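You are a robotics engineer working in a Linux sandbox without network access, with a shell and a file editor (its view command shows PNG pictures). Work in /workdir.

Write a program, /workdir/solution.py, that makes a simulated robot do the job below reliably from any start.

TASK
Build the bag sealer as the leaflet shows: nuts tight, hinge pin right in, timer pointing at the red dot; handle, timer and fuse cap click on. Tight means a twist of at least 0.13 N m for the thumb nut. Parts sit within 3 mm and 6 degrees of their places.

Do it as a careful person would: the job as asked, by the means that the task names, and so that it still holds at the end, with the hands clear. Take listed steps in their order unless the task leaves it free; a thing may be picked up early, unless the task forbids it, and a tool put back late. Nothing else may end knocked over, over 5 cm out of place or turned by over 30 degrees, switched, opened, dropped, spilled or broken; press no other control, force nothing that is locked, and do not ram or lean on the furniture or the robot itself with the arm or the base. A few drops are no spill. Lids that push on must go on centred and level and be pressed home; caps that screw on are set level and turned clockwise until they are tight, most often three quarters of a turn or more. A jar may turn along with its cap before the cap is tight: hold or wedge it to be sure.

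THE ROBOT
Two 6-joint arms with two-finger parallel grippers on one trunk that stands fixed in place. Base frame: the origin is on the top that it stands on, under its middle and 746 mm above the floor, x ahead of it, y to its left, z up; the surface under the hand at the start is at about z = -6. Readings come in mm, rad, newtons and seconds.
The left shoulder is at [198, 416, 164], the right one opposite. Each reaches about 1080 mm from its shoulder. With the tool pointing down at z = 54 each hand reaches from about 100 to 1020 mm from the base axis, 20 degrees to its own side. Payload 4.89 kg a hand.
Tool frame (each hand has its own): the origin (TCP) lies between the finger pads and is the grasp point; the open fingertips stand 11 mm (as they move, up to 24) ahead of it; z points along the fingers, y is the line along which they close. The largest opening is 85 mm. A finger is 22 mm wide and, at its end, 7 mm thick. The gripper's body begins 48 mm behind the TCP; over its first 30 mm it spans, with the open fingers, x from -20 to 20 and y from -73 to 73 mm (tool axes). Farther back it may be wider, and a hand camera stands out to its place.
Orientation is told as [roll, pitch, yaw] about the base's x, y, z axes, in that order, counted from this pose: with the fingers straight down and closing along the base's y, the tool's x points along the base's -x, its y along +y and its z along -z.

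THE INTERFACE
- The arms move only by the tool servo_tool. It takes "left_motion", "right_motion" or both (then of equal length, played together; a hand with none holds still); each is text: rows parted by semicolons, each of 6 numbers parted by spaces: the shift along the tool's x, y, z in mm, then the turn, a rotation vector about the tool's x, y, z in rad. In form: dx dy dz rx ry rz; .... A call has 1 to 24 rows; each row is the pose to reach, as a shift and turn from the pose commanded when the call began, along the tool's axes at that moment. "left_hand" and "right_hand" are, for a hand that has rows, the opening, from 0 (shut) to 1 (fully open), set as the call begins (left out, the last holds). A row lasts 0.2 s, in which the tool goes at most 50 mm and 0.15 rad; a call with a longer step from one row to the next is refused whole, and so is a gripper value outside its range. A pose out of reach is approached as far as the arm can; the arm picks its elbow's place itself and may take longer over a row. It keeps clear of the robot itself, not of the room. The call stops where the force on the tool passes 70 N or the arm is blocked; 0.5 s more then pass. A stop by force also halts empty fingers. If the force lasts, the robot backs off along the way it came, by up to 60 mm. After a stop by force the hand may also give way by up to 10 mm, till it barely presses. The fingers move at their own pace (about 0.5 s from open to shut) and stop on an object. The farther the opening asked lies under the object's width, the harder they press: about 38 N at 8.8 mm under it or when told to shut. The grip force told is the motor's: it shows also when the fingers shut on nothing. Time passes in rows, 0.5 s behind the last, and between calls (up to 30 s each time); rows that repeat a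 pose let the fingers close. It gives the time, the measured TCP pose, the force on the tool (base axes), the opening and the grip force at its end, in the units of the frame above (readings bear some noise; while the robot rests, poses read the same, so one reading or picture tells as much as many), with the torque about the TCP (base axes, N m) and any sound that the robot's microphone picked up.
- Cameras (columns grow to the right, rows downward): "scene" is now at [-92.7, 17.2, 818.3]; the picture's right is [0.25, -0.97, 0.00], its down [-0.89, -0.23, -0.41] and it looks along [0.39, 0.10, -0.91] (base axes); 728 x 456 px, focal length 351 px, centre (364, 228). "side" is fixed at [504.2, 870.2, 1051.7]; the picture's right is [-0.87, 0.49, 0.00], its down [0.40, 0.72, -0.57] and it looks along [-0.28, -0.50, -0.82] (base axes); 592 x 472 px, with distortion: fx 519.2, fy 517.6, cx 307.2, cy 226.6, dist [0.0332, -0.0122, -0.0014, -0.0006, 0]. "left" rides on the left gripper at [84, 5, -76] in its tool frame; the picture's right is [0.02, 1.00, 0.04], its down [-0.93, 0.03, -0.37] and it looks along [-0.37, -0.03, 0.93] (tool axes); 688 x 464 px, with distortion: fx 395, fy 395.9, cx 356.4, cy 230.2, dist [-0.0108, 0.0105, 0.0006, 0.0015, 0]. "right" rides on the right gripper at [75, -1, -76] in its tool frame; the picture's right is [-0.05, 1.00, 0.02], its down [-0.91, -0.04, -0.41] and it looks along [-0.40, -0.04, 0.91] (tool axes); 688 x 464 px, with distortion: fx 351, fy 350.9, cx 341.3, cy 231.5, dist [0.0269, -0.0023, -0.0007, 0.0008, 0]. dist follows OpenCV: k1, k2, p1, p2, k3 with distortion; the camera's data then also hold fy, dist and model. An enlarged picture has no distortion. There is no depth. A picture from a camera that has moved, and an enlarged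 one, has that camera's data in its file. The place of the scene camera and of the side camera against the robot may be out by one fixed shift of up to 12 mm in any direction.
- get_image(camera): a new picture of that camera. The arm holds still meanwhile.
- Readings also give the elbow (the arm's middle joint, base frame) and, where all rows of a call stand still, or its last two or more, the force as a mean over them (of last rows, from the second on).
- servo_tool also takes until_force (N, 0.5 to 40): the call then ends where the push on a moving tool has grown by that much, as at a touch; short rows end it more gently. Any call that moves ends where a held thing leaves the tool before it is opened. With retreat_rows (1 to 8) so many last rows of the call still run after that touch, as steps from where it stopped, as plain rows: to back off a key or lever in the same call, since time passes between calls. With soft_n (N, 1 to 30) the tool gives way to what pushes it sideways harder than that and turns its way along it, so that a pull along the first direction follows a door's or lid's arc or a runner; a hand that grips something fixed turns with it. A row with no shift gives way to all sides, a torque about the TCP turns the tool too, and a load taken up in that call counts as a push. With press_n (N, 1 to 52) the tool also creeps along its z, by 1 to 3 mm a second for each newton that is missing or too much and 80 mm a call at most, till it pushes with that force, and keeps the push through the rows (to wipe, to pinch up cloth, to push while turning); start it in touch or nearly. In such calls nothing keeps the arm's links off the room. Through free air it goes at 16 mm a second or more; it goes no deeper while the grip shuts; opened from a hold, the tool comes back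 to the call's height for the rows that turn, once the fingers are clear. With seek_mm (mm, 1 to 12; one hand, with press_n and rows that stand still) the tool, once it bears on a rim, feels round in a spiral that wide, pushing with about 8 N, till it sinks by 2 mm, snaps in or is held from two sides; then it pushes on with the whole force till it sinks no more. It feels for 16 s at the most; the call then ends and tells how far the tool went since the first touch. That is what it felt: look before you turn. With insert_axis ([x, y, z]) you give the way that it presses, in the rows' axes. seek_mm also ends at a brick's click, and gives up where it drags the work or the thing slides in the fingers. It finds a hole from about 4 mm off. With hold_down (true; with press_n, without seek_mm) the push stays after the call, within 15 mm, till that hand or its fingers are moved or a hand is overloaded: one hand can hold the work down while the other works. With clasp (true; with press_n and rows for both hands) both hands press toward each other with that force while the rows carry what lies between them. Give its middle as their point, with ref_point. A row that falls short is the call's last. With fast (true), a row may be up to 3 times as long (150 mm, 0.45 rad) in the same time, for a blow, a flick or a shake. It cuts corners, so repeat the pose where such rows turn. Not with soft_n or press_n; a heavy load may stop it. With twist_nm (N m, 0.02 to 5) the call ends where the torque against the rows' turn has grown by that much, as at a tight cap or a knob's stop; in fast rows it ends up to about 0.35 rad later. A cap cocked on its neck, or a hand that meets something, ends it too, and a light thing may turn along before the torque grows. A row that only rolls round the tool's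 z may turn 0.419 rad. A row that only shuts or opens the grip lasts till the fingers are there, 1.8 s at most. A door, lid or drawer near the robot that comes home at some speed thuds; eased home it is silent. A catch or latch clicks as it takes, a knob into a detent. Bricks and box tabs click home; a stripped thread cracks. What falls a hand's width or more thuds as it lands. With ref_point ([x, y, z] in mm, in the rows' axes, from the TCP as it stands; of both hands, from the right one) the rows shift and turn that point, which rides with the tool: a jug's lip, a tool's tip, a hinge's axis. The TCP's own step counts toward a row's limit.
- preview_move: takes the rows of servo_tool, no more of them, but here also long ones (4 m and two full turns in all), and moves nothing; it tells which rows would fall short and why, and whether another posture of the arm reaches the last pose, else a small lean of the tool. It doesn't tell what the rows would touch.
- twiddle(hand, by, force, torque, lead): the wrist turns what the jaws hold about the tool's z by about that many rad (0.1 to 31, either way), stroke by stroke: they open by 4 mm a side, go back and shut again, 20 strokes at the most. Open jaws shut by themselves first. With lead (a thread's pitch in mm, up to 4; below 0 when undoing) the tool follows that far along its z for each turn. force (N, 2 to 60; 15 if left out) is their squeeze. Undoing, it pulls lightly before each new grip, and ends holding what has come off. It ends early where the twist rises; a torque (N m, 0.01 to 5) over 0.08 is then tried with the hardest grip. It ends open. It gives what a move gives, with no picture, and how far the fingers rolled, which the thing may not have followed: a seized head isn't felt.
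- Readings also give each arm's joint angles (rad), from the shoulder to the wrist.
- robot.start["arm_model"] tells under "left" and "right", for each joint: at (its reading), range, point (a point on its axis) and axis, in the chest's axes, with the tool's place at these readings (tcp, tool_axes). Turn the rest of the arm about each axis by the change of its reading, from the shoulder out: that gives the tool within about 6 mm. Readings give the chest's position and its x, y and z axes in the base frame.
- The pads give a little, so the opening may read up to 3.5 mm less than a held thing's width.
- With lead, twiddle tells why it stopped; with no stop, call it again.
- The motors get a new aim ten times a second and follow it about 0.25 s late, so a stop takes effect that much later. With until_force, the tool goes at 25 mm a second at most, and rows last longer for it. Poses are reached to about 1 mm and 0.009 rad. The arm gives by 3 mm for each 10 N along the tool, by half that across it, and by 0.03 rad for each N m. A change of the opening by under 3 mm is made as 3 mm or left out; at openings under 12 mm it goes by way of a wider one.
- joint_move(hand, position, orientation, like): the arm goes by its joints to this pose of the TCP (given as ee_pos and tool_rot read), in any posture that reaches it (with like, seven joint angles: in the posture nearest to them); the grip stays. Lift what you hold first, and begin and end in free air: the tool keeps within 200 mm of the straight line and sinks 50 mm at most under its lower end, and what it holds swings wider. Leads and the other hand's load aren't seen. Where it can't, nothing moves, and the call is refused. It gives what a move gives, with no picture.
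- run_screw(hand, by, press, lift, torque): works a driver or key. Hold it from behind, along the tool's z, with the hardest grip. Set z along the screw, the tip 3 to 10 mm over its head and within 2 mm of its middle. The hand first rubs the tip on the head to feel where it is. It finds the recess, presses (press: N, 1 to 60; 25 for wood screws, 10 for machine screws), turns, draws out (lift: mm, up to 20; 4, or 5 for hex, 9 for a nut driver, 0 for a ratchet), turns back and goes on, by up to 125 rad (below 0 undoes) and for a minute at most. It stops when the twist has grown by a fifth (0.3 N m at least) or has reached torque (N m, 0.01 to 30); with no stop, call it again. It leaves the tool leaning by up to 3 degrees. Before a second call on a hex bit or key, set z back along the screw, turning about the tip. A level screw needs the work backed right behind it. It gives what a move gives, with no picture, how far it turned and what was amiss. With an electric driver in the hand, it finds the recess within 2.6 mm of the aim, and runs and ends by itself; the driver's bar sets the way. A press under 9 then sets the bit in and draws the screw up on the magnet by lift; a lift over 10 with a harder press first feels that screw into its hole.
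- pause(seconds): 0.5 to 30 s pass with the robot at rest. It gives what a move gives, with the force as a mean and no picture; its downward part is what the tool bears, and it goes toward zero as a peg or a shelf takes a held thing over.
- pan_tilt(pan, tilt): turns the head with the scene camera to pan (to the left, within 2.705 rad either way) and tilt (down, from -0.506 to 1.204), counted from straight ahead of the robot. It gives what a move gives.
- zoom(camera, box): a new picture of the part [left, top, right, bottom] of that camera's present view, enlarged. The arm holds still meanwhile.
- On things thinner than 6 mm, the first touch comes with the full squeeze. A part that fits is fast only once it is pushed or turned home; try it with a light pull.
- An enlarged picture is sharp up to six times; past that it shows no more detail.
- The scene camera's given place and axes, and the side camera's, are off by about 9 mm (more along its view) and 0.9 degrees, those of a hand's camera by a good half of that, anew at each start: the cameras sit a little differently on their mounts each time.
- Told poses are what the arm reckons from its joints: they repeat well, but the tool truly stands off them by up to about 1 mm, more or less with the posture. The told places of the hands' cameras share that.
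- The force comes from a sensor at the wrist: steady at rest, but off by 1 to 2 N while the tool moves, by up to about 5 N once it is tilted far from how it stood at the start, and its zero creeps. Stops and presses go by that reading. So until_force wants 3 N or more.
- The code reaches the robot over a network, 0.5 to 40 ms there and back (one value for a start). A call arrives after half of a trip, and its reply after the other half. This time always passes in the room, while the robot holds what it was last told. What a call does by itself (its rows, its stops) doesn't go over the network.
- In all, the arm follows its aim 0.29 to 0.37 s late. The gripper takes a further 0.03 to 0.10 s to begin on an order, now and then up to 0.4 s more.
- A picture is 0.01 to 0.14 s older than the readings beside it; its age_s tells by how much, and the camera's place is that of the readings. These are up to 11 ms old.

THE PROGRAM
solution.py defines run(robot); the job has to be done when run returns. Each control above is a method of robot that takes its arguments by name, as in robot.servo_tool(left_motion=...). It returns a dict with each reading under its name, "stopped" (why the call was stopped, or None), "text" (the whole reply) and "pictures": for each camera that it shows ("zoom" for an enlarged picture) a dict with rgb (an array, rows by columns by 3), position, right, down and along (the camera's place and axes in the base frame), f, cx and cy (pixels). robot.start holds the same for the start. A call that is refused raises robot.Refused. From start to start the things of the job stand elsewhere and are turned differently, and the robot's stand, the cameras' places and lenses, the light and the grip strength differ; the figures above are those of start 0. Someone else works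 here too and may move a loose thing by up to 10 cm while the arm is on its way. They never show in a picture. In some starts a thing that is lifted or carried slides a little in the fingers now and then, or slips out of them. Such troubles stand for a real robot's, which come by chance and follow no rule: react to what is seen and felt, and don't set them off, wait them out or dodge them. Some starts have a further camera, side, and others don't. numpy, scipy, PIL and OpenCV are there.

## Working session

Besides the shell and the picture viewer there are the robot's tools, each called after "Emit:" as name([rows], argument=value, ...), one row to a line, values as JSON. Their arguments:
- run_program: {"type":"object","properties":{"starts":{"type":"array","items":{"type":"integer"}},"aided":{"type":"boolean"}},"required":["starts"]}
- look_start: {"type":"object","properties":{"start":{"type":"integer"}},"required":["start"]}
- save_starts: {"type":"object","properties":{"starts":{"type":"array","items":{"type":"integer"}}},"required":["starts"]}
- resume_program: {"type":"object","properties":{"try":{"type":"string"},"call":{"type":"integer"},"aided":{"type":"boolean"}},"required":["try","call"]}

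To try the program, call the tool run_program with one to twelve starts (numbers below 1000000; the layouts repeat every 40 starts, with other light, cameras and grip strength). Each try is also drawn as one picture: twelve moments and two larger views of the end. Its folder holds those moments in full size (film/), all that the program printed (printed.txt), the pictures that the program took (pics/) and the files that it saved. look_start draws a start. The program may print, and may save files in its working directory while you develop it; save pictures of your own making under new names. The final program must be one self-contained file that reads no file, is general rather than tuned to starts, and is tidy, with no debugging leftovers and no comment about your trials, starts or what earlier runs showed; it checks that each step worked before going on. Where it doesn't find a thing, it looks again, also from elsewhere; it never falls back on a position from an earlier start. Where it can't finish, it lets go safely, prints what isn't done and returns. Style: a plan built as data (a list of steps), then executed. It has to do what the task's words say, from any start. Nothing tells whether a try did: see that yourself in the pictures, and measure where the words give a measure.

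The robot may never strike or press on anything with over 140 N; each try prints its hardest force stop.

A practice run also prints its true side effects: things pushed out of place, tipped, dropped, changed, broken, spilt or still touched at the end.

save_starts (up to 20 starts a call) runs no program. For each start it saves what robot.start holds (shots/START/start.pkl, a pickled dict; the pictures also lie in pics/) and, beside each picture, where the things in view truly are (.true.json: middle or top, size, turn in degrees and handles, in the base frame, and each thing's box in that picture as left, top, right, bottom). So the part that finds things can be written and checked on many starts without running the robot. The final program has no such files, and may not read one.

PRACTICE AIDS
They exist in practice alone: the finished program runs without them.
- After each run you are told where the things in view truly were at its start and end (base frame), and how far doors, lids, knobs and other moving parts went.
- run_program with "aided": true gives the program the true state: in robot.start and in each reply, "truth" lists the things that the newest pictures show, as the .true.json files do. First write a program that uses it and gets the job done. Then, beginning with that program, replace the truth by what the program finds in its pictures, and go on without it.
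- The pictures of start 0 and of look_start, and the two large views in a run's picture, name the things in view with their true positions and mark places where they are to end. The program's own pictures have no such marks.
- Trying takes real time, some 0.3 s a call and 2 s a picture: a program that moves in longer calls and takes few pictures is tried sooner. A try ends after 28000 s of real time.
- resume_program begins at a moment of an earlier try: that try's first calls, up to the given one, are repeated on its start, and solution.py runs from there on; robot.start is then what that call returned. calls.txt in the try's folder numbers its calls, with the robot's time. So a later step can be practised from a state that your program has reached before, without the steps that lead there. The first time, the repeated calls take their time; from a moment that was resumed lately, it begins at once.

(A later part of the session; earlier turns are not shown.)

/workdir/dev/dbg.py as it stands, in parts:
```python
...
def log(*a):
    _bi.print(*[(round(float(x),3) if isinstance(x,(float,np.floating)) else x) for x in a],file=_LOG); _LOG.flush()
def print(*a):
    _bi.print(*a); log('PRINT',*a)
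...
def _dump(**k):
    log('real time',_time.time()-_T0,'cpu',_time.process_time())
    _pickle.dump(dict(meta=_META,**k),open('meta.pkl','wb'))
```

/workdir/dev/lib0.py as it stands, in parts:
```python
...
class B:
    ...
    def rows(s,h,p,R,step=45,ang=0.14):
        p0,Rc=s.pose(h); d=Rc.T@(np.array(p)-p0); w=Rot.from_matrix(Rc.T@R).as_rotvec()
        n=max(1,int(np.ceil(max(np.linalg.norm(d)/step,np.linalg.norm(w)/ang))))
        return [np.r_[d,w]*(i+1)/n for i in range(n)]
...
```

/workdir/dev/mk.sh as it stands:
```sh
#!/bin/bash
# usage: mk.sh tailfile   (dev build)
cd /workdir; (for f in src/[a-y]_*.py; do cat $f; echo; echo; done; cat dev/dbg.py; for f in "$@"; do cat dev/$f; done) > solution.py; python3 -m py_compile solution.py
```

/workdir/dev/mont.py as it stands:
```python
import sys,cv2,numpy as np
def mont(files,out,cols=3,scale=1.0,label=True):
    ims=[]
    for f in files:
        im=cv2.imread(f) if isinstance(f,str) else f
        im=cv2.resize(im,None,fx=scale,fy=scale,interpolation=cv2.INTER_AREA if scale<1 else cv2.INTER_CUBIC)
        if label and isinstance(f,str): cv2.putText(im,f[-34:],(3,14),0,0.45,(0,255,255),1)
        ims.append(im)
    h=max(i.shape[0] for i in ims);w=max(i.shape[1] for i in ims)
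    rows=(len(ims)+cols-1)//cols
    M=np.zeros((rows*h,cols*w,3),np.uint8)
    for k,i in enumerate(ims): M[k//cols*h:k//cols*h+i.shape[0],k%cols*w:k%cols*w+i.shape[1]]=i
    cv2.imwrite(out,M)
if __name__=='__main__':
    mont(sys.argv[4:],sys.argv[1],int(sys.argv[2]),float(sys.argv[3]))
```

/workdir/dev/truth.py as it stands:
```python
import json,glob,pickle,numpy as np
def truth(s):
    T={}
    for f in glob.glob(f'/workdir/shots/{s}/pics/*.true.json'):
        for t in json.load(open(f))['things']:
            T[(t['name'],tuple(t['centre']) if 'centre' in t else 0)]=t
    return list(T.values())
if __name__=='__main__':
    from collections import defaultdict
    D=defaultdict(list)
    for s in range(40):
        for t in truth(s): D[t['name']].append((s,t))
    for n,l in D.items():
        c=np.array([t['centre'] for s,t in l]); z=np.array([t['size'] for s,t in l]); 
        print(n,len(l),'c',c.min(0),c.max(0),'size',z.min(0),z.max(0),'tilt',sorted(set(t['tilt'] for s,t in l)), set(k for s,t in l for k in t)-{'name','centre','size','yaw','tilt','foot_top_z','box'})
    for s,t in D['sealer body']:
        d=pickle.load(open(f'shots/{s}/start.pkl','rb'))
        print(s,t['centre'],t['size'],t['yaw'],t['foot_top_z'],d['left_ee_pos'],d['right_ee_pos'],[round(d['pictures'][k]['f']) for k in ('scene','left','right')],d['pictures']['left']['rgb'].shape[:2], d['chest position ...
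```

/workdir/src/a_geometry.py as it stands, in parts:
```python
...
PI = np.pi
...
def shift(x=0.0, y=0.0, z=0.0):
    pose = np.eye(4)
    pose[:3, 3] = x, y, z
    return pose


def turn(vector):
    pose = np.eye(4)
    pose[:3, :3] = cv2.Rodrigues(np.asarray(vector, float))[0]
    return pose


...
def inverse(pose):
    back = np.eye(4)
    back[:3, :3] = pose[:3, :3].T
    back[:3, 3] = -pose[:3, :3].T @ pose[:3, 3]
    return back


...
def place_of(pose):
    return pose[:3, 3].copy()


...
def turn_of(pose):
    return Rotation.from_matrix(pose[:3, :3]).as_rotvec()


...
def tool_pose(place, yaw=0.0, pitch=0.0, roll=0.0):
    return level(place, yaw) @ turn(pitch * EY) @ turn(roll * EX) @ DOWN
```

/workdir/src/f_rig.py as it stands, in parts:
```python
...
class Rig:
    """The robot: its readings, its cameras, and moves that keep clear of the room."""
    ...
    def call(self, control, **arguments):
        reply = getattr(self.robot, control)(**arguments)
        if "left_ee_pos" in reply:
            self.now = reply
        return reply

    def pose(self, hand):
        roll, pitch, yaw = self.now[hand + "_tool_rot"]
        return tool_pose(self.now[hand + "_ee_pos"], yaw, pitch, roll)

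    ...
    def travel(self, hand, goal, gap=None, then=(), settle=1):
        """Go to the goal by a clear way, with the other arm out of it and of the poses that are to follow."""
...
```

View /tmp/m.png

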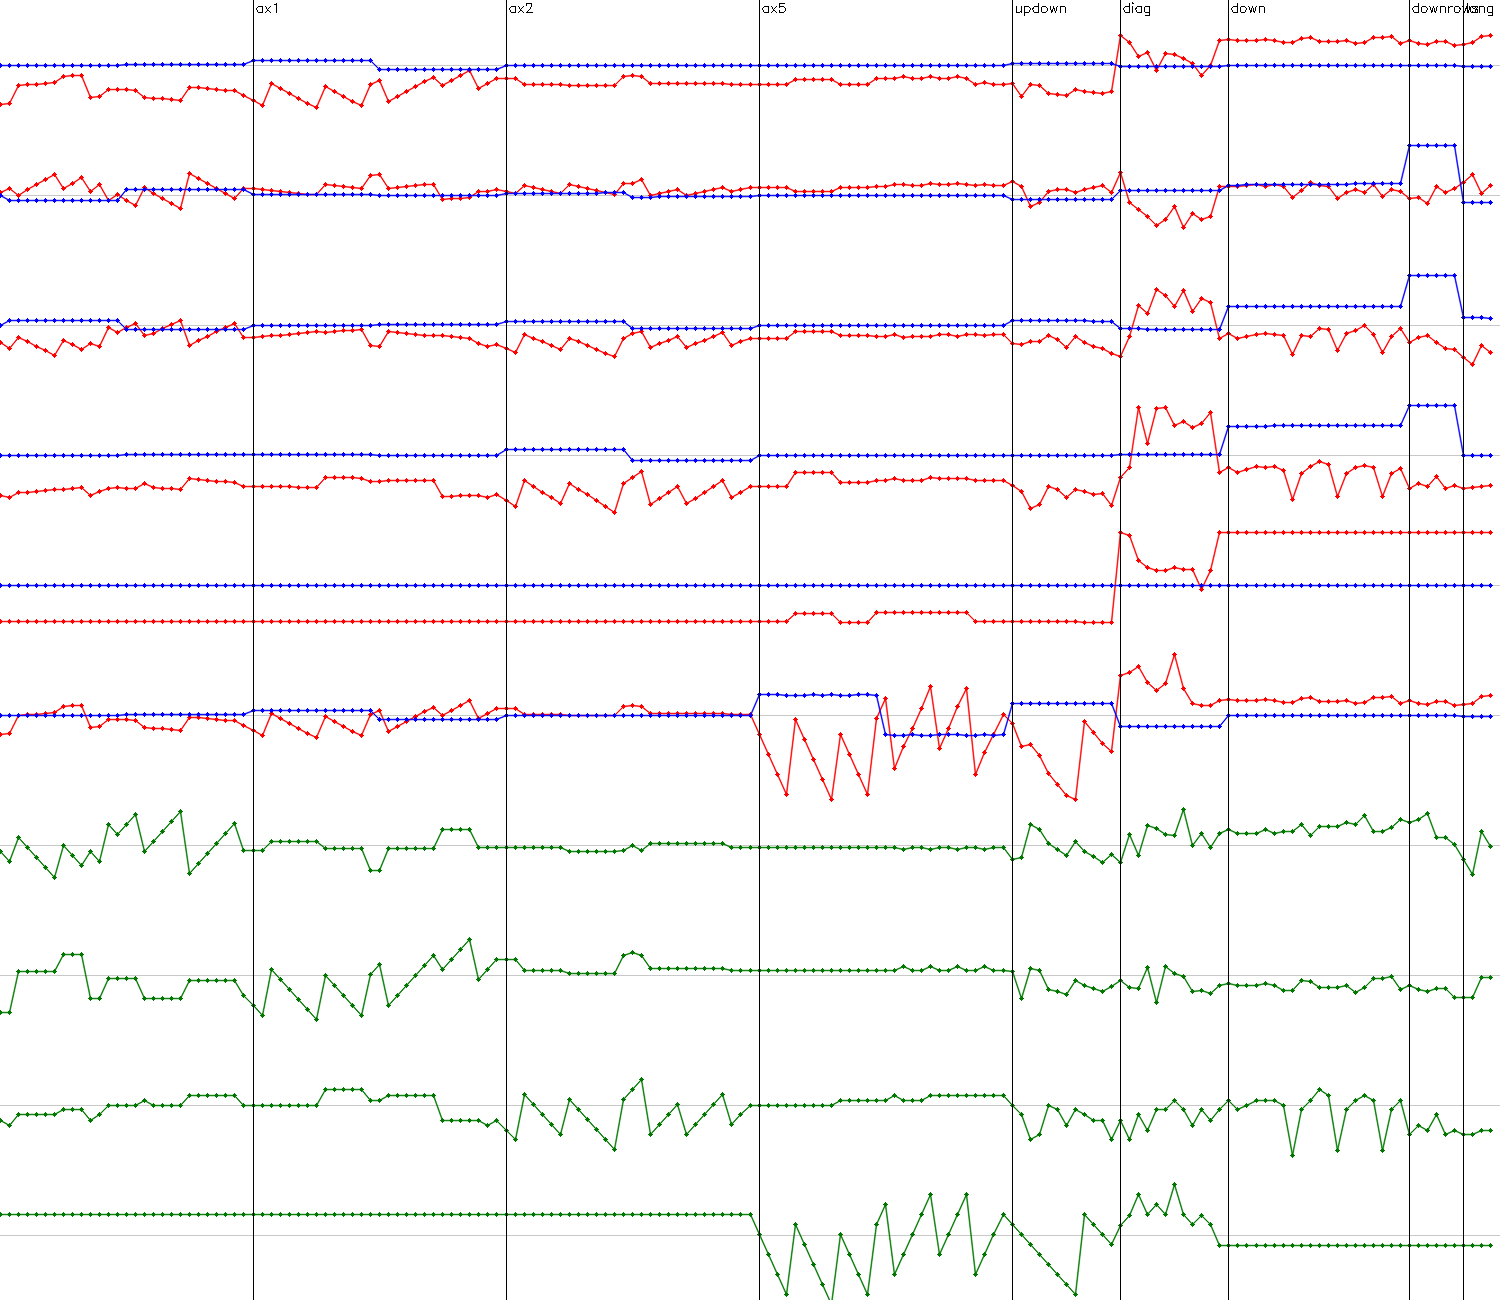

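```bash
cd /workdir/dev; python3 - <<'E'
from env import *
D=pickle.load(open('/workdir/runs/008_start20/meta.pkl','rb'))['D']
C0=C=tool_pose([400,-150,200],0.5); last=np.zeros(6)
np.set_printoptions(precision=1)
pl=None
for i,(tag,c,P,q) in enumerate(D):
    d=c-last; last=c; C=C@shift(*d[:3])@turn(d[3:]); e=inverse(C)@P
    ch=pl is None or np.abs(pl-P).max()>0.15 or np.abs(pl-P)[:3,:3].max()>0.0015; pl=P
    if ch: print(i,tag,c[:3],'%.0f'%(c[5]*1000),'err',place_of(e),(turn_of(e)*1000).round().astype(int))
E
```

```text
0 ax0 [0.2 0.  0. ] 0 err [-0.1 -0.8 -0.3] [-4  2  2]
2 ax0 [0.6 0.  0. ] 0 err [ 0.2  0.1 -0.2] [-4  2  2]
7 ax0 [1.6 0.  0. ] 0 err [-0.   0.4 -0.1] [-4  2  2]
10 ax0 [2.2 0.  0. ] 0 err [-0.1 -0.5 -0.3] [-4  2  2]
12 ax0 [2.6 0.  0. ] 0 err [ 0.4 -0.1  0. ] [-4  2  2]
16 ax0 [2.2 0.  0. ] 0 err [-0.1 -0.5  0.1] [-4  2  2]
21 ax0 [1.2 0.  0. ] 0 err [-0.6 -0.1  0.2] [-4  2  2]
27 ax0 [0. 0. 0.] 0 err [-0.1 -0.4  0. ] [-4  2  2]
30 ax1 [0.  0.6 0. ] 0 err [0.1 0.1 0. ] [-4  2  2]
36 ax1 [0.  1.8 0. ] 0 err [-0.1 -0.   0.3] [-4  2  2]
41 ax1 [0.  2.8 0. ] 0 err [-0.5  0.   0.1] [-4  2  2]
43 ax1 [0.  2.4 0. ] 0 err [-0.1 -0.6  0.2] [-4  2  2]
49 ax1 [0.  1.2 0. ] 0 err [ 0.3  0.1 -0.3] [-4  2  2]
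53 ax1 [0.  0.4 0. ] 0 err [-0.1 -0.1 -0.3] [-4  2  2]
58 ax2 [0.  0.  0.6] 0 err [-0.   0.1  0.2] [-4  2  2]
63 ax2 [0.  0.  1.6] 0 err [-0.1  0.   0.1] [-4  2  2]
69 ax2 [0.  0.  2.8] 0 err [-0.1  0.4  0.1] [-4  2  2]
72 ax2 [0.  0.  2.2] 0 err [ 0.   0.1 -0.6] [-4  2  2]
76 ax2 [0.  0.  1.4] 0 err [ 0.   0.1 -0.6] [-4  2  2]
81 ax2 [0.  0.  0.4] 0 err [-0.   0.1 -0.4] [-4  2  2]
88 ax5 [0. 0. 0.] 10 err [-0.   0.1  0. ] [-3  1  1]
93 ax5 [0. 0. 0.] 20 err [-0.   0.1  0.1] [-4  2  0]
97 ax5 [0. 0. 0.] 28 err [-0.   0.1  0.1] [-3  2  1]
99 ax5 [0. 0. 0.] 24 err [-0.   0.1  0.2] [-3  2 -4]
104 ax5 [0. 0. 0.] 14 err [-0.   0.1  0.2] [-3  2 -2]
108 ax5 [0. 0. 0.] 6 err [-0.   0.1  0.2] [-4  2 -4]
112 updown [0.2 0.1 0. ] 1 err [-0.3  0.1  0. ] [-4  2  1]
113 updown [0.4 0.2 0. ] 2 err [-0.3 -0.5 -0.2] [-4  2  0]
114 updown [0.6 0.3 0. ] 3 err [ 0.4  0.1 -0.7] [-4  2 -1]
116 updown [1.  0.5 0. ] 5 err [ 0.  -0.3  0. ] [-4  2 -3]
118 updown [1.4 0.7 0. ] 7 err [-0.2 -0.4 -0.4] [-4  2 -5]
119 updown [1.6 0.8 0. ] 8 err [ 0.1 -0.1 -0.1] [-4  2 -6]
120 updown [1.8 0.9 0. ] 9 err [-0.1 -0.2 -0.2] [-4  2  2]
123 updown [2.4 1.2 0. ] 12 err [-0.2 -0.2 -0.7] [-4  2 -1]
124 diag [2.2 1.1 0. ] 11 err [-0.4 -0.1 -0.3] [5 2 1]
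125 diag [2. 1. 0.] 10 err [ 0.2 -0.3 -0.7] [5 0 2]
126 diag [1.8 0.9 0. ] 9 err [-0.2 -0.3 -0.2] [ 3 -4  4]
127 diag [1.6 0.8 0. ] 8 err [ 0.4  0.2 -0.5] [ 2 -2  2]
128 diag [1.4 0.7 0. ] 7 err [ 0.3 -0.6 -0.1] [ 2 -4  3]
129 diag [1.2 0.6 0. ] 6 err [ 0.2  0.2 -0.1] [ 2 -4  2]
130 diag [1.  0.5 0. ] 5 err [0.2 0.  0.1] [ 2 -2  5]
131 diag [0.8 0.4 0. ] 4 err [ 0.7 -0.  -0.1] [ 2 -3  2]
132 diag [0.6 0.3 0. ] 3 err [-0.  -0.3 -0.4] [ 2 -3  1]
133 diag [0.4 0.2 0. ] 2 err [ 0.2 -0.3 -0.1] [ 0 -3  2]
134 diag [0.2 0.1 0. ] 1 err [-0.1 -0.4 -0.3] [ 2 -4  1]
135 diag [0. 0. 0.] 0 err [ 0.2 -0.2 -0.1] [ 5  2 -1]
136 down [0. 0. 1.] 0 err [ 0.3 -0.2  0.1] [ 5  2 -1]
137 down [0. 0. 2.] 0 err [ 0.2 -0.2 -0.1] [ 5  2 -1]
138 down [0. 0. 3.] 0 err [ 0.2 -0.2  0. ] [ 5  2 -1]
139 down [0. 0. 4.] 0 err [ 0.2 -0.2  0.1] [ 5  2 -1]
140 down [0. 0. 5.] 0 err [ 0.3 -0.2  0.1] [ 5  2 -1]
141 down [0. 0. 6.] 0 err [ 0.2 -0.2  0.1] [ 5  2 -1]
142 down [0. 0. 7.] 0 err [ 0.3 -0.3  0. ] [ 5  2 -1]
144 down [0. 0. 9.] 0 err [ 0.4 -0.1 -0.1] [ 5  2 -1]
145 down [ 0.  0. 10.] 0 err [ 0.2 -0.1  0.1] [ 5  2 -1]
146 down [ 0.  0. 11.] 0 err [ 0.4 -0.3  0.3] [ 5  2 -1]
147 down [ 0.  0. 12.] 0 err [ 0.4 -0.3  0.2] [ 5  2 -1]
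149 down [ 0.  0. 14.] 0 err [ 0.5 -0.2 -0.1] [ 5  2 -1]
150 down [ 0.  0. 15.] 0 err [ 0.4 -0.3  0.1] [ 5  2 -1]
151 down [ 0.  0. 16.] 0 err [ 0.6 -0.2  0.2] [ 5  2 -1]
152 down [ 0.  0. 17.] 0 err [ 0.3 -0.1  0.1] [ 5  2 -1]
154 down [ 0.  0. 19.] 0 err [ 0.4 -0.  -0.1] [ 5  2 -1]
155 down [ 0.  0. 20.] 0 err [ 0.5 -0.3  0.1] [ 5  2 -1]
156 downrows [ 0.  0. 25.] 0 err [ 0.5 -0.2 -0.6] [ 5  2 -1]
157 downrows [ 0.  0. 30.] 0 err [ 0.5 -0.3 -0.4] [ 5  2 -1]
158 downrows [ 0.  0. 35.] 0 err [ 0.6 -0.3 -0.5] [ 5  2 -1]
159 downrows [ 0.  0. 40.] 0 err [ 0.1 -0.3 -0.2] [ 5  2 -1]
160 downrows [ 0.  0. 45.] 0 err [ 0.1 -0.3 -0.6] [ 5  2 -1]
161 downrows [ 0.  0. 50.] 0 err [ 0.  -0.4 -0.5] [ 5  2 -1]
164 long [ 0.9  0.  50. ] 0 err [ 0.3 -0.  -0.5] [ 5  2 -1]
```

```bash
cd /workdir/dev; python3 - <<'E'
from env import *
import re
D=pickle.load(open('/workdir/runs/008_start20/meta.pkl','rb'))['D']
C0=C=tool_pose([400,-150,200],0.5); last=np.zeros(6)
pl=None;out=[]
for i,(tag,c,P,q) in enumerate(D):
    d=c-last; last=c; C=C@shift(*d[:3])@turn(d[3:])
    ch=pl is None or np.abs(pl-P).max()>0.15 ; pl=P
    if ch or tag=='down': out.append(f"{tag} {place_of(C)-[400,-150,200]} {place_of(P)-[400,-150,200]}")
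for a,b in zip(out[:len(out)//2],out[len(out)//2:]): print(a.ljust(60),b)
A=[]
for f in glob.glob('/workdir/runs/00[67]*/printed.txt')+glob.glob('/workdir/runs/007*/log.txt'):
    for m in re.finditer(r'p=\[([^]]*)\] r=\[([^]]*)\]',open(f).read()): A.append(eval(m[1]+','+m[2]))
A=np.unique(np.array(A),axis=0); print(len(A))
for k in range(6):
    ps=np.linspace(0.5,2.5,40001) if k<3 else np.linspace(0.004,0.02,20001)
    r=np.abs(np.exp(2j*PI*np.unique(A[:,k])[:,None]/ps).mean(0)); j=r.argmax(); print(k,ps[j],r[j])
E
```

```text
ax0 [-0.18 -0.1   0.  ] [ 0.3 -0.7  0.3]                     diag [-1.12 -0.04  0.  ] [-1.3 -0.1 -0.1]
ax0 [-0.53 -0.29  0.  ] [-0.7 -0.3  0.2]                     diag [-0.89 -0.03  0.  ] [-1.5 -0.4  0.1]
ax0 [-1.4  -0.77  0.  ] [-1.6 -0.4  0.1]                     diag [-0.67 -0.03  0.  ] [-0.5 -0.3  0.4]
ax0 [-1.93 -1.05  0.  ] [-1.6 -1.4  0.3]                     diag [-0.45 -0.02  0.  ] [-0.5 -0.4  0.1]
ax0 [-2.28 -1.25  0.  ] [-2.6 -1.5  0. ]                     diag [-0.22 -0.01  0.  ] [ 0.  -0.3  0.3]
ax0 [-1.93 -1.05  0.  ] [-1.6 -1.4 -0.1]                     diag [ 0. -0.  0.] [-0.1 -0.3  0.1]
ax0 [-1.05 -0.58  0.  ] [-0.5 -0.4 -0.2]                     down [ 0. -0. -1.] [-0.2 -0.3 -1.1]
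ax0 [0. 0. 0.] [ 0.3 -0.3  0. ]                              down [ 0. -0. -2.] [-0.1 -0.3 -1.9]
ax1 [-0.29  0.53  0.  ] [-0.4  0.6  0. ]                     down [ 0. -0. -3.] [-0.1 -0.3 -3. ]
ax1 [-0.86  1.58  0.  ] [-0.8  1.6 -0.3]                     down [ 0. -0. -4.] [-0.1 -0.3 -4.1]
ax1 [-1.34  2.46  0.  ] [-0.9  2.7 -0.1]                     down [ 0. -0. -5.] [-0.2 -0.3 -5.1]
ax1 [-1.15  2.11  0.  ] [-0.8  1.6 -0.2]                     down [ 0. -0. -6.] [-0.1 -0.3 -6.1]
ax1 [-0.58  1.05  0.  ] [-0.9  1.   0.3]                     down [ 0. -0. -7.] [-0.1 -0.4 -7. ]
ax1 [-0.19  0.35  0.  ] [-0.1  0.3  0.3]                     down [ 0. -0. -8.] [-0.1 -0.4 -7. ]
ax2 [ 0.   0.  -0.6] [ 0.   0.1 -0.8]                        down [ 0. -0. -9.] [-0.3 -0.3 -8.9]
ax2 [ 0.   0.  -1.6] [ 0.1  0.1 -1.7]                        down [  0.  -0. -10.] [ -0.1  -0.2 -10.1]
ax2 [ 0.   0.  -2.8] [-0.1  0.4 -2.9]                        down [  0.  -0. -11.] [ -0.2  -0.4 -11.3]
ax2 [ 0.   0.  -2.2] [-0.1  0.1 -1.6]                        down [  0.  -0. -12.] [ -0.2  -0.4 -12.2]
ax2 [ 0.   0.  -1.4] [-0.1  0.1 -0.8]                        down [  0.  -0. -13.] [ -0.2  -0.4 -12.1]
ax2 [ 0.   0.  -0.4] [0.  0.1 0. ]                           down [  0.  -0. -14.] [ -0.3  -0.4 -13.9]
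updown [-0.22 -0.01  0.  ] [0.  0.2 0. ]                     down [  0.  -0. -15.] [ -0.2  -0.5 -15.1]
updown [-0.45 -0.02  0.  ] [ 0.  -0.3  0.2]                  down [  0.  -0. -16.] [ -0.4  -0.5 -16.2]
updown [-0.67 -0.02  0.  ] [-1.1 -0.1  0.7]                  down [  0.  -0. -17.] [ -0.2  -0.2 -17.1]
updown [-1.12 -0.04  0.  ] [-1.  -0.3  0. ]                  down [  0.  -0. -18.] [ -0.2  -0.2 -17.1]
updown [-1.56 -0.05  0.  ] [-1.2 -0.3  0.4]                  down [  0.  -0. -19.] [ -0.3  -0.2 -18.9]
updown [-1.79 -0.06  0.  ] [-1.8 -0.2  0.1]                  down [  0.  -0. -20.] [ -0.3  -0.5 -20.1]
updown [-2.68 -0.08  0.  ] [-2.4 -0.2  0.7]                  downrows [  0.  -0. -25.] [ -0.3  -0.4 -24.4]
diag [-2.46 -0.08  0.  ] [-2.1  0.   0.3]                    downrows [  0.  -0. -30.] [ -0.3  -0.5 -29.6]
diag [-2.23 -0.07  0.  ] [-2.3 -0.4  0.7]                    downrows [  0.  -0. -35.] [ -0.4  -0.6 -34.5]
diag [-2.01 -0.07  0.  ] [-1.7 -0.2  0.2]                    downrows [  0.  -0. -40.] [  0.   -0.3 -39.8]
diag [-1.79 -0.06  0.  ] [-2.2 -0.1  0.5]                    downrows [  0.  -0. -45.] [  0.   -0.3 -44.4]
diag [-1.56 -0.05  0.  ] [-1.6 -0.7  0.1]                    downrows [  0.  -0. -50.] [  0.2  -0.4 -49.5]
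diag [-1.34 -0.05  0.  ] [-1.6  0.   0.1]                    long [ -0.79  -0.43 -50.  ] [ -1.   -0.6 -49.5]
434
0 1.9079000000000002 0.14007258664647454
1 2.3799 0.16395609842623887
2 0.65375 0.1276030494132899
3 0.0097648 0.2556034273896381
4 0.0050936 0.17462498350744782
5 0.0174472 0.20712209732860604
```

```bash
cd /workdir/dev; cat > x_fine.py <<'E'
def run(robot):
    rig=Rig(robot); h='right'; D=[]
    rig.travel(h,tool_pose([400,-150,200],0.0),settle=2)
    def step(rows,tag,**k):
        rig.call('servo_tool',right_motion='; '.join(' '.join('%.5f'%v for v in r) for r in rows),**k)
        D.append((tag,np.array(rows[-1]),rig.pose(h),rig.now['time_s']))
    u=np.array([1,1,0,0,0,0.]); w=np.array([0,0,0,0,0,0.00873])
    step([0*u],'0')
    for nm,u in (('p',u),('r',w)):
        for d in (2.6,8):
            for i in range(10): step([d*u,0.3*u],f'{nm} one {d}')
        for d in (1.4,2.6,8):
            for i in range(8): step([d*u],'-'); step([(0.3-d)*u],f'{nm} two {d}')
        for i in range(8): step([1.37*u],f'{nm} run 1.37')
        for i in range(8): step([-2.37*u],f'{nm} run 2.37')
        for i in range(6): step([0*u],f'{nm} rest')
    _dump(D=D)
E
./mk.sh x_fine.py; cat > t16.py <<'E'
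from env import *
for d in sys.argv[1:]:
  D=pickle.load(open(glob.glob(f'/workdir/runs/{d}')[0]+'/meta.pkl','rb'))['D']
  C=tool_pose([400,-150,200],0.0); G={}
  for tag,d,P,t in D:
    C=C@shift(*d[:3])@turn(d[3:]); e=inverse(C)@P; G.setdefault(tag,[]).append(np.r_[place_of(e),turn_of(e)*1000])
  for k,v in G.items():
    v=np.array(v); f=lambda a:' '.join('%4.1f'%x for x in a); g=lambda a:' '.join('%2.0f'%x for x in a)
    if k!='-': print(k.ljust(12),*( [f(v[:,0]),'|',f(v[:,1])] if k[0]!='r' else [g(v[:,5]),'|',g(v[:,3]),'|',f(v[:,0])]))
E
```

```text
(no output)
```

Emit:
run_program(starts=[20,24], aided=true)

```text
start 20: the program ran to its end; ended at 166 s after 182 calls; force stops 0; side effects: none; picture: runs/009_start20/film.png
truly, at the start (base frame, mm): sealer body middle [309.0, 47.0, 45.0], turned 175.0 degrees; insulating bar middle [311.0, -198.0, 18.0], turned 169.0 degrees; heating strip middle [412.0, 288.0, 15.0], turned 5.0 degrees; non-stick cover middle [316.0, -260.0, 15.0], turned -9.0 degrees; clamp strip middle [424.0, 370.0, 15.0], turned 3.0 degrees; clamp strip middle [416.0, 329.0, 15.0], turned -178.0 degrees; ceramic fuse middle [418.0, 419.0, 20.0], turned 110.0 degrees; pressure arm middle [299.0, -342.0, 29.0], turned -9.0 degrees; hinge pin middle [549.0, 381.0, 12.0], turned -99.0 degrees; thumb nut middle [258.0, 452.0, 2.0], turned 81.0 degrees; thumb nut middle [270.0, 486.0, 2.0], turned -42.0 degrees; thumb nut middle [390.0, 439.0, 11.0], turned 59.0 degrees; thumb nut middle [373.0, 522.0, 2.0], turned 68.0 degrees; fuse cap middle [287.0, 410.0, 16.0], turned 137.0 degrees; timer knob middle [244.0, 366.0, 5.0], turned -169.0 degrees; arm handle middle [556.0, 302.0, 20.0], turned 133.0 degrees
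truly, at the end (base frame, mm): sealer body middle [309.0, 47.0, 45.0], turned 175.0 degrees; insulating bar middle [311.0, -198.0, 18.0], turned 169.0 degrees; heating strip middle [412.0, 288.0, 15.0], turned 5.0 degrees; non-stick cover middle [316.0, -260.0, 15.0], turned -9.0 degrees; clamp strip middle [424.0, 370.0, 15.0], turned 3.0 degrees; clamp strip middle [416.0, 329.0, 15.0], turned -178.0 degrees; ceramic fuse middle [418.0, 419.0, 20.0], turned 110.0 degrees; pressure arm middle [299.0, -342.0, 29.0], turned -9.0 degrees; hinge pin middle [549.0, 381.0, 12.0], turned -99.0 degrees; thumb nut middle [258.0, 452.0, 2.0], turned 81.0 degrees; thumb nut middle [270.0, 486.0, 2.0], turned -42.0 degrees; thumb nut middle [390.0, 439.0, 11.0], turned 59.0 degrees; thumb nut middle [373.0, 522.0, 2.0], turned 68.0 degrees; fuse cap middle [287.0, 410.0, 16.0], turned 137.0 degrees; timer knob middle [244.0, 366.0, 5.0], turned -169.0 degrees; arm handle middle [556.0, 302.0, 20.0], turned 133.0 degrees

start 24: the program ran to its end; ended at 158 s after 182 calls; force stops 0; side effects: none; picture: runs/009_start24/film.png
truly, at the start (base frame, mm): sealer body middle [356.0, 97.0, 44.0], turned -82.0 degrees; insulating bar middle [267.0, -186.0, 17.0], turned -10.0 degrees; heating strip middle [349.0, 279.0, 14.0], turned 168.0 degrees; non-stick cover middle [277.0, -246.0, 14.0], turned -6.0 degrees; clamp strip middle [355.0, 367.0, 14.0], turned 178.0 degrees; clamp strip middle [353.0, 327.0, 14.0], turned 178.0 degrees; ceramic fuse middle [341.0, 415.0, 19.0], turned 17.0 degrees; pressure arm middle [264.0, -330.0, 28.0], turned -6.0 degrees; hinge pin middle [479.0, 394.0, 10.0], turned -93.0 degrees; thumb nut middle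 [221.0, 399.0, 9.0], turned 122.0 degrees; thumb nut middle [248.0, 478.0, 9.0], turned -111.0 degrees; thumb nut middle [364.0, 443.0, 9.0], turned -104.0 degrees; thumb nut middle [294.0, 476.0, 9.0], turned -63.0 degrees; fuse cap middle [491.0, 328.0, 15.0], turned 21.0 degrees; timer knob middle [433.0, 425.0, 12.0], turned -155.0 degrees; arm handle middle [396.0, 514.0, 10.0], turned -15.0 degrees
truly, at the end (base frame, mm): sealer body middle [356.0, 97.0, 44.0], turned -82.0 degrees; insulating bar middle [267.0, -186.0, 17.0], turned -10.0 degrees; heating strip middle [349.0, 279.0, 14.0], turned 168.0 degrees; non-stick cover middle [277.0, -246.0, 14.0], turned -6.0 degrees; clamp strip middle [355.0, 367.0, 14.0], turned 178.0 degrees; clamp strip middle [353.0, 327.0, 14.0], turned 178.0 degrees; ceramic fuse middle [341.0, 415.0, 19.0], turned 17.0 degrees; pressure arm middle [264.0, -330.0, 28.0], turned -6.0 degrees; hinge pin middle [479.0, 394.0, 10.0], turned -93.0 degrees; thumb nut middle [221.0, 399.0, 9.0], turned 122.0 degrees; thumb nut middle [248.0, 478.0, 9.0], turned -111.0 degrees; thumb nut middle [364.0, 443.0, 9.0], turned -104.0 degrees; thumb nut middle [294.0, 476.0, 9.0], turned -63.0 degrees; fuse cap middle [491.0, 328.0, 15.0], turned 21.0 degrees; timer knob middle [433.0, 425.0, 12.0], turned -155.0 degrees; arm handle middle [396.0, 514.0, 10.0], turned -15.0 degrees
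```

```bash
cd /workdir/dev; python3 t16.py 009_start20 009_start24
```

```text
0            -0.1 | -0.4
p one 2.6    -0.1 -0.3 -0.0 -0.4 -0.5 -0.1 -0.5 -0.0 -0.3 -0.3 | -0.5  0.1  0.4 -0.0 -0.1  0.3 -0.0 -0.0 -0.3 -0.4
p one 8      -0.4  0.3  0.3 -0.0  0.1  0.2  0.2 -0.2  0.2  0.1 | -0.8 -0.2 -0.4 -0.3 -0.7 -0.3 -0.2  0.2 -0.3 -0.4
p two 1.4    -0.1 -0.3  0.1 -0.0 -0.3  0.3  0.3 -0.3 | -0.5  0.3 -0.1 -0.3 -0.2  0.1 -0.0 -0.5
p two 2.6    -0.1  0.1  0.3 -0.2 -0.2  0.5  0.2 -0.2 | -0.2  0.2  0.5 -0.0 -0.1 -0.4  0.3 -0.0
p two 8       0.2  0.5 -0.2  0.3  0.2  0.3  0.4 -0.3 | -0.0 -0.4 -0.4 -0.5 -0.6 -0.3 -0.7 -0.2
p run 1.37   -0.6  0.2 -0.2 -0.2  0.4  0.3 -0.1 -0.3 | -0.7  0.1 -0.6 -0.2 -0.2 -0.1 -0.3  0.4
p run 2.37    0.0  0.1  0.3  0.3  0.5  0.7  0.0 -0.1 | -0.4  0.6 -0.3  0.1 -0.2  0.2 -0.3 -0.4
p rest       -0.0 -0.1 -0.1 -0.1 -0.0 -0.0 | -0.4 -0.4 -0.4 -0.4 -0.4 -0.4
r one 2.6     2 -2  1  2 -1  2 -0  1  2 -0 |  0  0  0  0  0  0  0  0  0  0 | -0.0 -0.0 -0.0 -0.0 -0.0 -0.0 -0.0 -0.0 -0.0 -0.0
r one 8       0 -3 -1  0  1 -4 -1 -0 -3 -0 |  0  0  0 -0 -0  0  0  2  2  2 | -0.0 -0.0  0.1  0.1  0.1  0.1  0.1  0.1  0.1  0.1
r two 1.4    -3  1 -1  5  3 -0 -3  2 |  2  2  1  2 -0  1  0 -0 |  0.2  0.2  0.2  0.3  0.1  0.1  0.1  0.1
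r two 2.6    -1 -3 -1  3  1 -2 -1 -0 |  0  0  2 -0 -0  0  0  0 |  0.1  0.3  0.3  0.3  0.3  0.3  0.3  0.3
r two 8       4  3 -2  2  1  2  0  2 | -0 -0  0 -0 -0 -0 -0 -0 |  0.3  0.4  0.4  0.4  0.4  0.4  0.4  0.4
r run 1.37   -2 -4 -1 -4  1 -2 -6  2 |  2  0  0  0 -0  0  0 -0 |  0.2  0.3  0.3  0.3  0.2  0.2  0.2  0.2
r run 2.37   -3 -1  3  3 -0  0 -1  2 |  0  0 -2  0 -0 -2 -0 -2 |  0.3  0.3  0.4  0.4  0.5  0.5 -0.5  0.7
r rest        2  2  2  2  2  2 |  0 -2  0 -2 -2  0 |  0.7  0.7  0.7  0.7  0.7  0.7
0             0.2 |  0.2
p one 2.6    -0.2  0.5  0.4 -0.0 -0.1 -0.0 -0.2  0.5  0.3 -0.1 | -0.1  0.5  0.5  0.3  0.7  0.6  0.3  0.3 -0.0  0.6
p one 8       0.2  0.4 -0.4  0.1  0.1  0.1  0.4 -0.0  0.4 -0.0 | -0.1  0.1  0.1  0.3  0.3  0.1  0.3  0.1 -0.0  0.2
p two 1.4    -0.1 -0.2  0.5  0.3  0.0 -0.1 -0.2 -0.2 | -0.0  0.5 -0.1  0.8  0.5  0.2 -0.1  0.7
p two 2.6     0.5  0.2 -0.1  0.0 -0.2  0.3 -0.1  0.5 | -0.0  0.8  0.4 -0.0  0.8  0.3 -0.1 -0.1
p two 8       0.2  0.1  0.2 -0.2  0.5  0.5  0.2  0.2 |  0.4  0.3 -0.1 -0.1  0.4 -0.2 -0.3  0.4
p run 1.37    0.0 -0.2 -0.2  0.4  0.3  0.4  0.1  0.3 | -0.2  0.7  0.2  0.4  0.0  0.5  0.0  0.5
p run 2.37    0.1  0.3  0.2  0.1  0.2  0.1  0.1  0.3 | -0.1  0.7  0.2  0.8  0.5  0.4  0.1  0.5
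p rest        0.3  0.3  0.3  0.3  0.3  0.3 |  0.5  0.5  0.5  0.5  0.5  0.5
r one 2.6    -1  4  1  2  5  0  3  2 -1 -1 |  0  0  0  0  0  0  0  0  0  0 |  0.3  0.4  0.4  0.4  0.4  0.4  0.4  0.4  0.4  0.5
r one 8      -1  2  3  1  1  0 -1 -2  2 -1 |  0  0 -0 -0 -0 -0  0  0 -0  0 |  0.5  0.3  0.3  0.4  0.4  0.4  0.4  0.4  0.5  0.5
r two 1.4     2 -1 -2  5  3 -2  6  4 | -0  0  0 -0 -0  0 -0 -0 |  0.5  0.5  0.5  0.5 -0.6 -0.6  0.5  0.4
r two 2.6     1  1 -1  5  3 -2  1 -2 | -0 -0  0 -0 -0  0 -0  0 | -0.3 -0.2 -0.2 -0.2 -0.4 -0.3 -0.3 -0.3
r two 8      -3  0  3  0 -1 -2  4  4 |  0 -0 -0  2  2  2  2  2 | -0.3 -0.4 -0.3 -0.3 -0.3 -0.3 -0.3 -0.0
r run 1.37    2 -1 -5  3 -1 -2 -4  4 |  2  2  2  2  2  0  0 -0 |  0.1  0.1  0.1  0.1  0.1  0.1  0.1  0.1
r run 2.37   -0  1  5 -3  1  4 -3 -0 |  0 -0 -0  0 -0 -0  0  0 | -0.0 -0.0 -0.0 -0.0 -0.0 -0.0 -0.0 -0.0
r rest       -0 -0 -0 -0 -0 -0 |  0  0  0  0  0  0 | -0.0 -0.0 -0.0 -0.0 -0.0 -0.0
```

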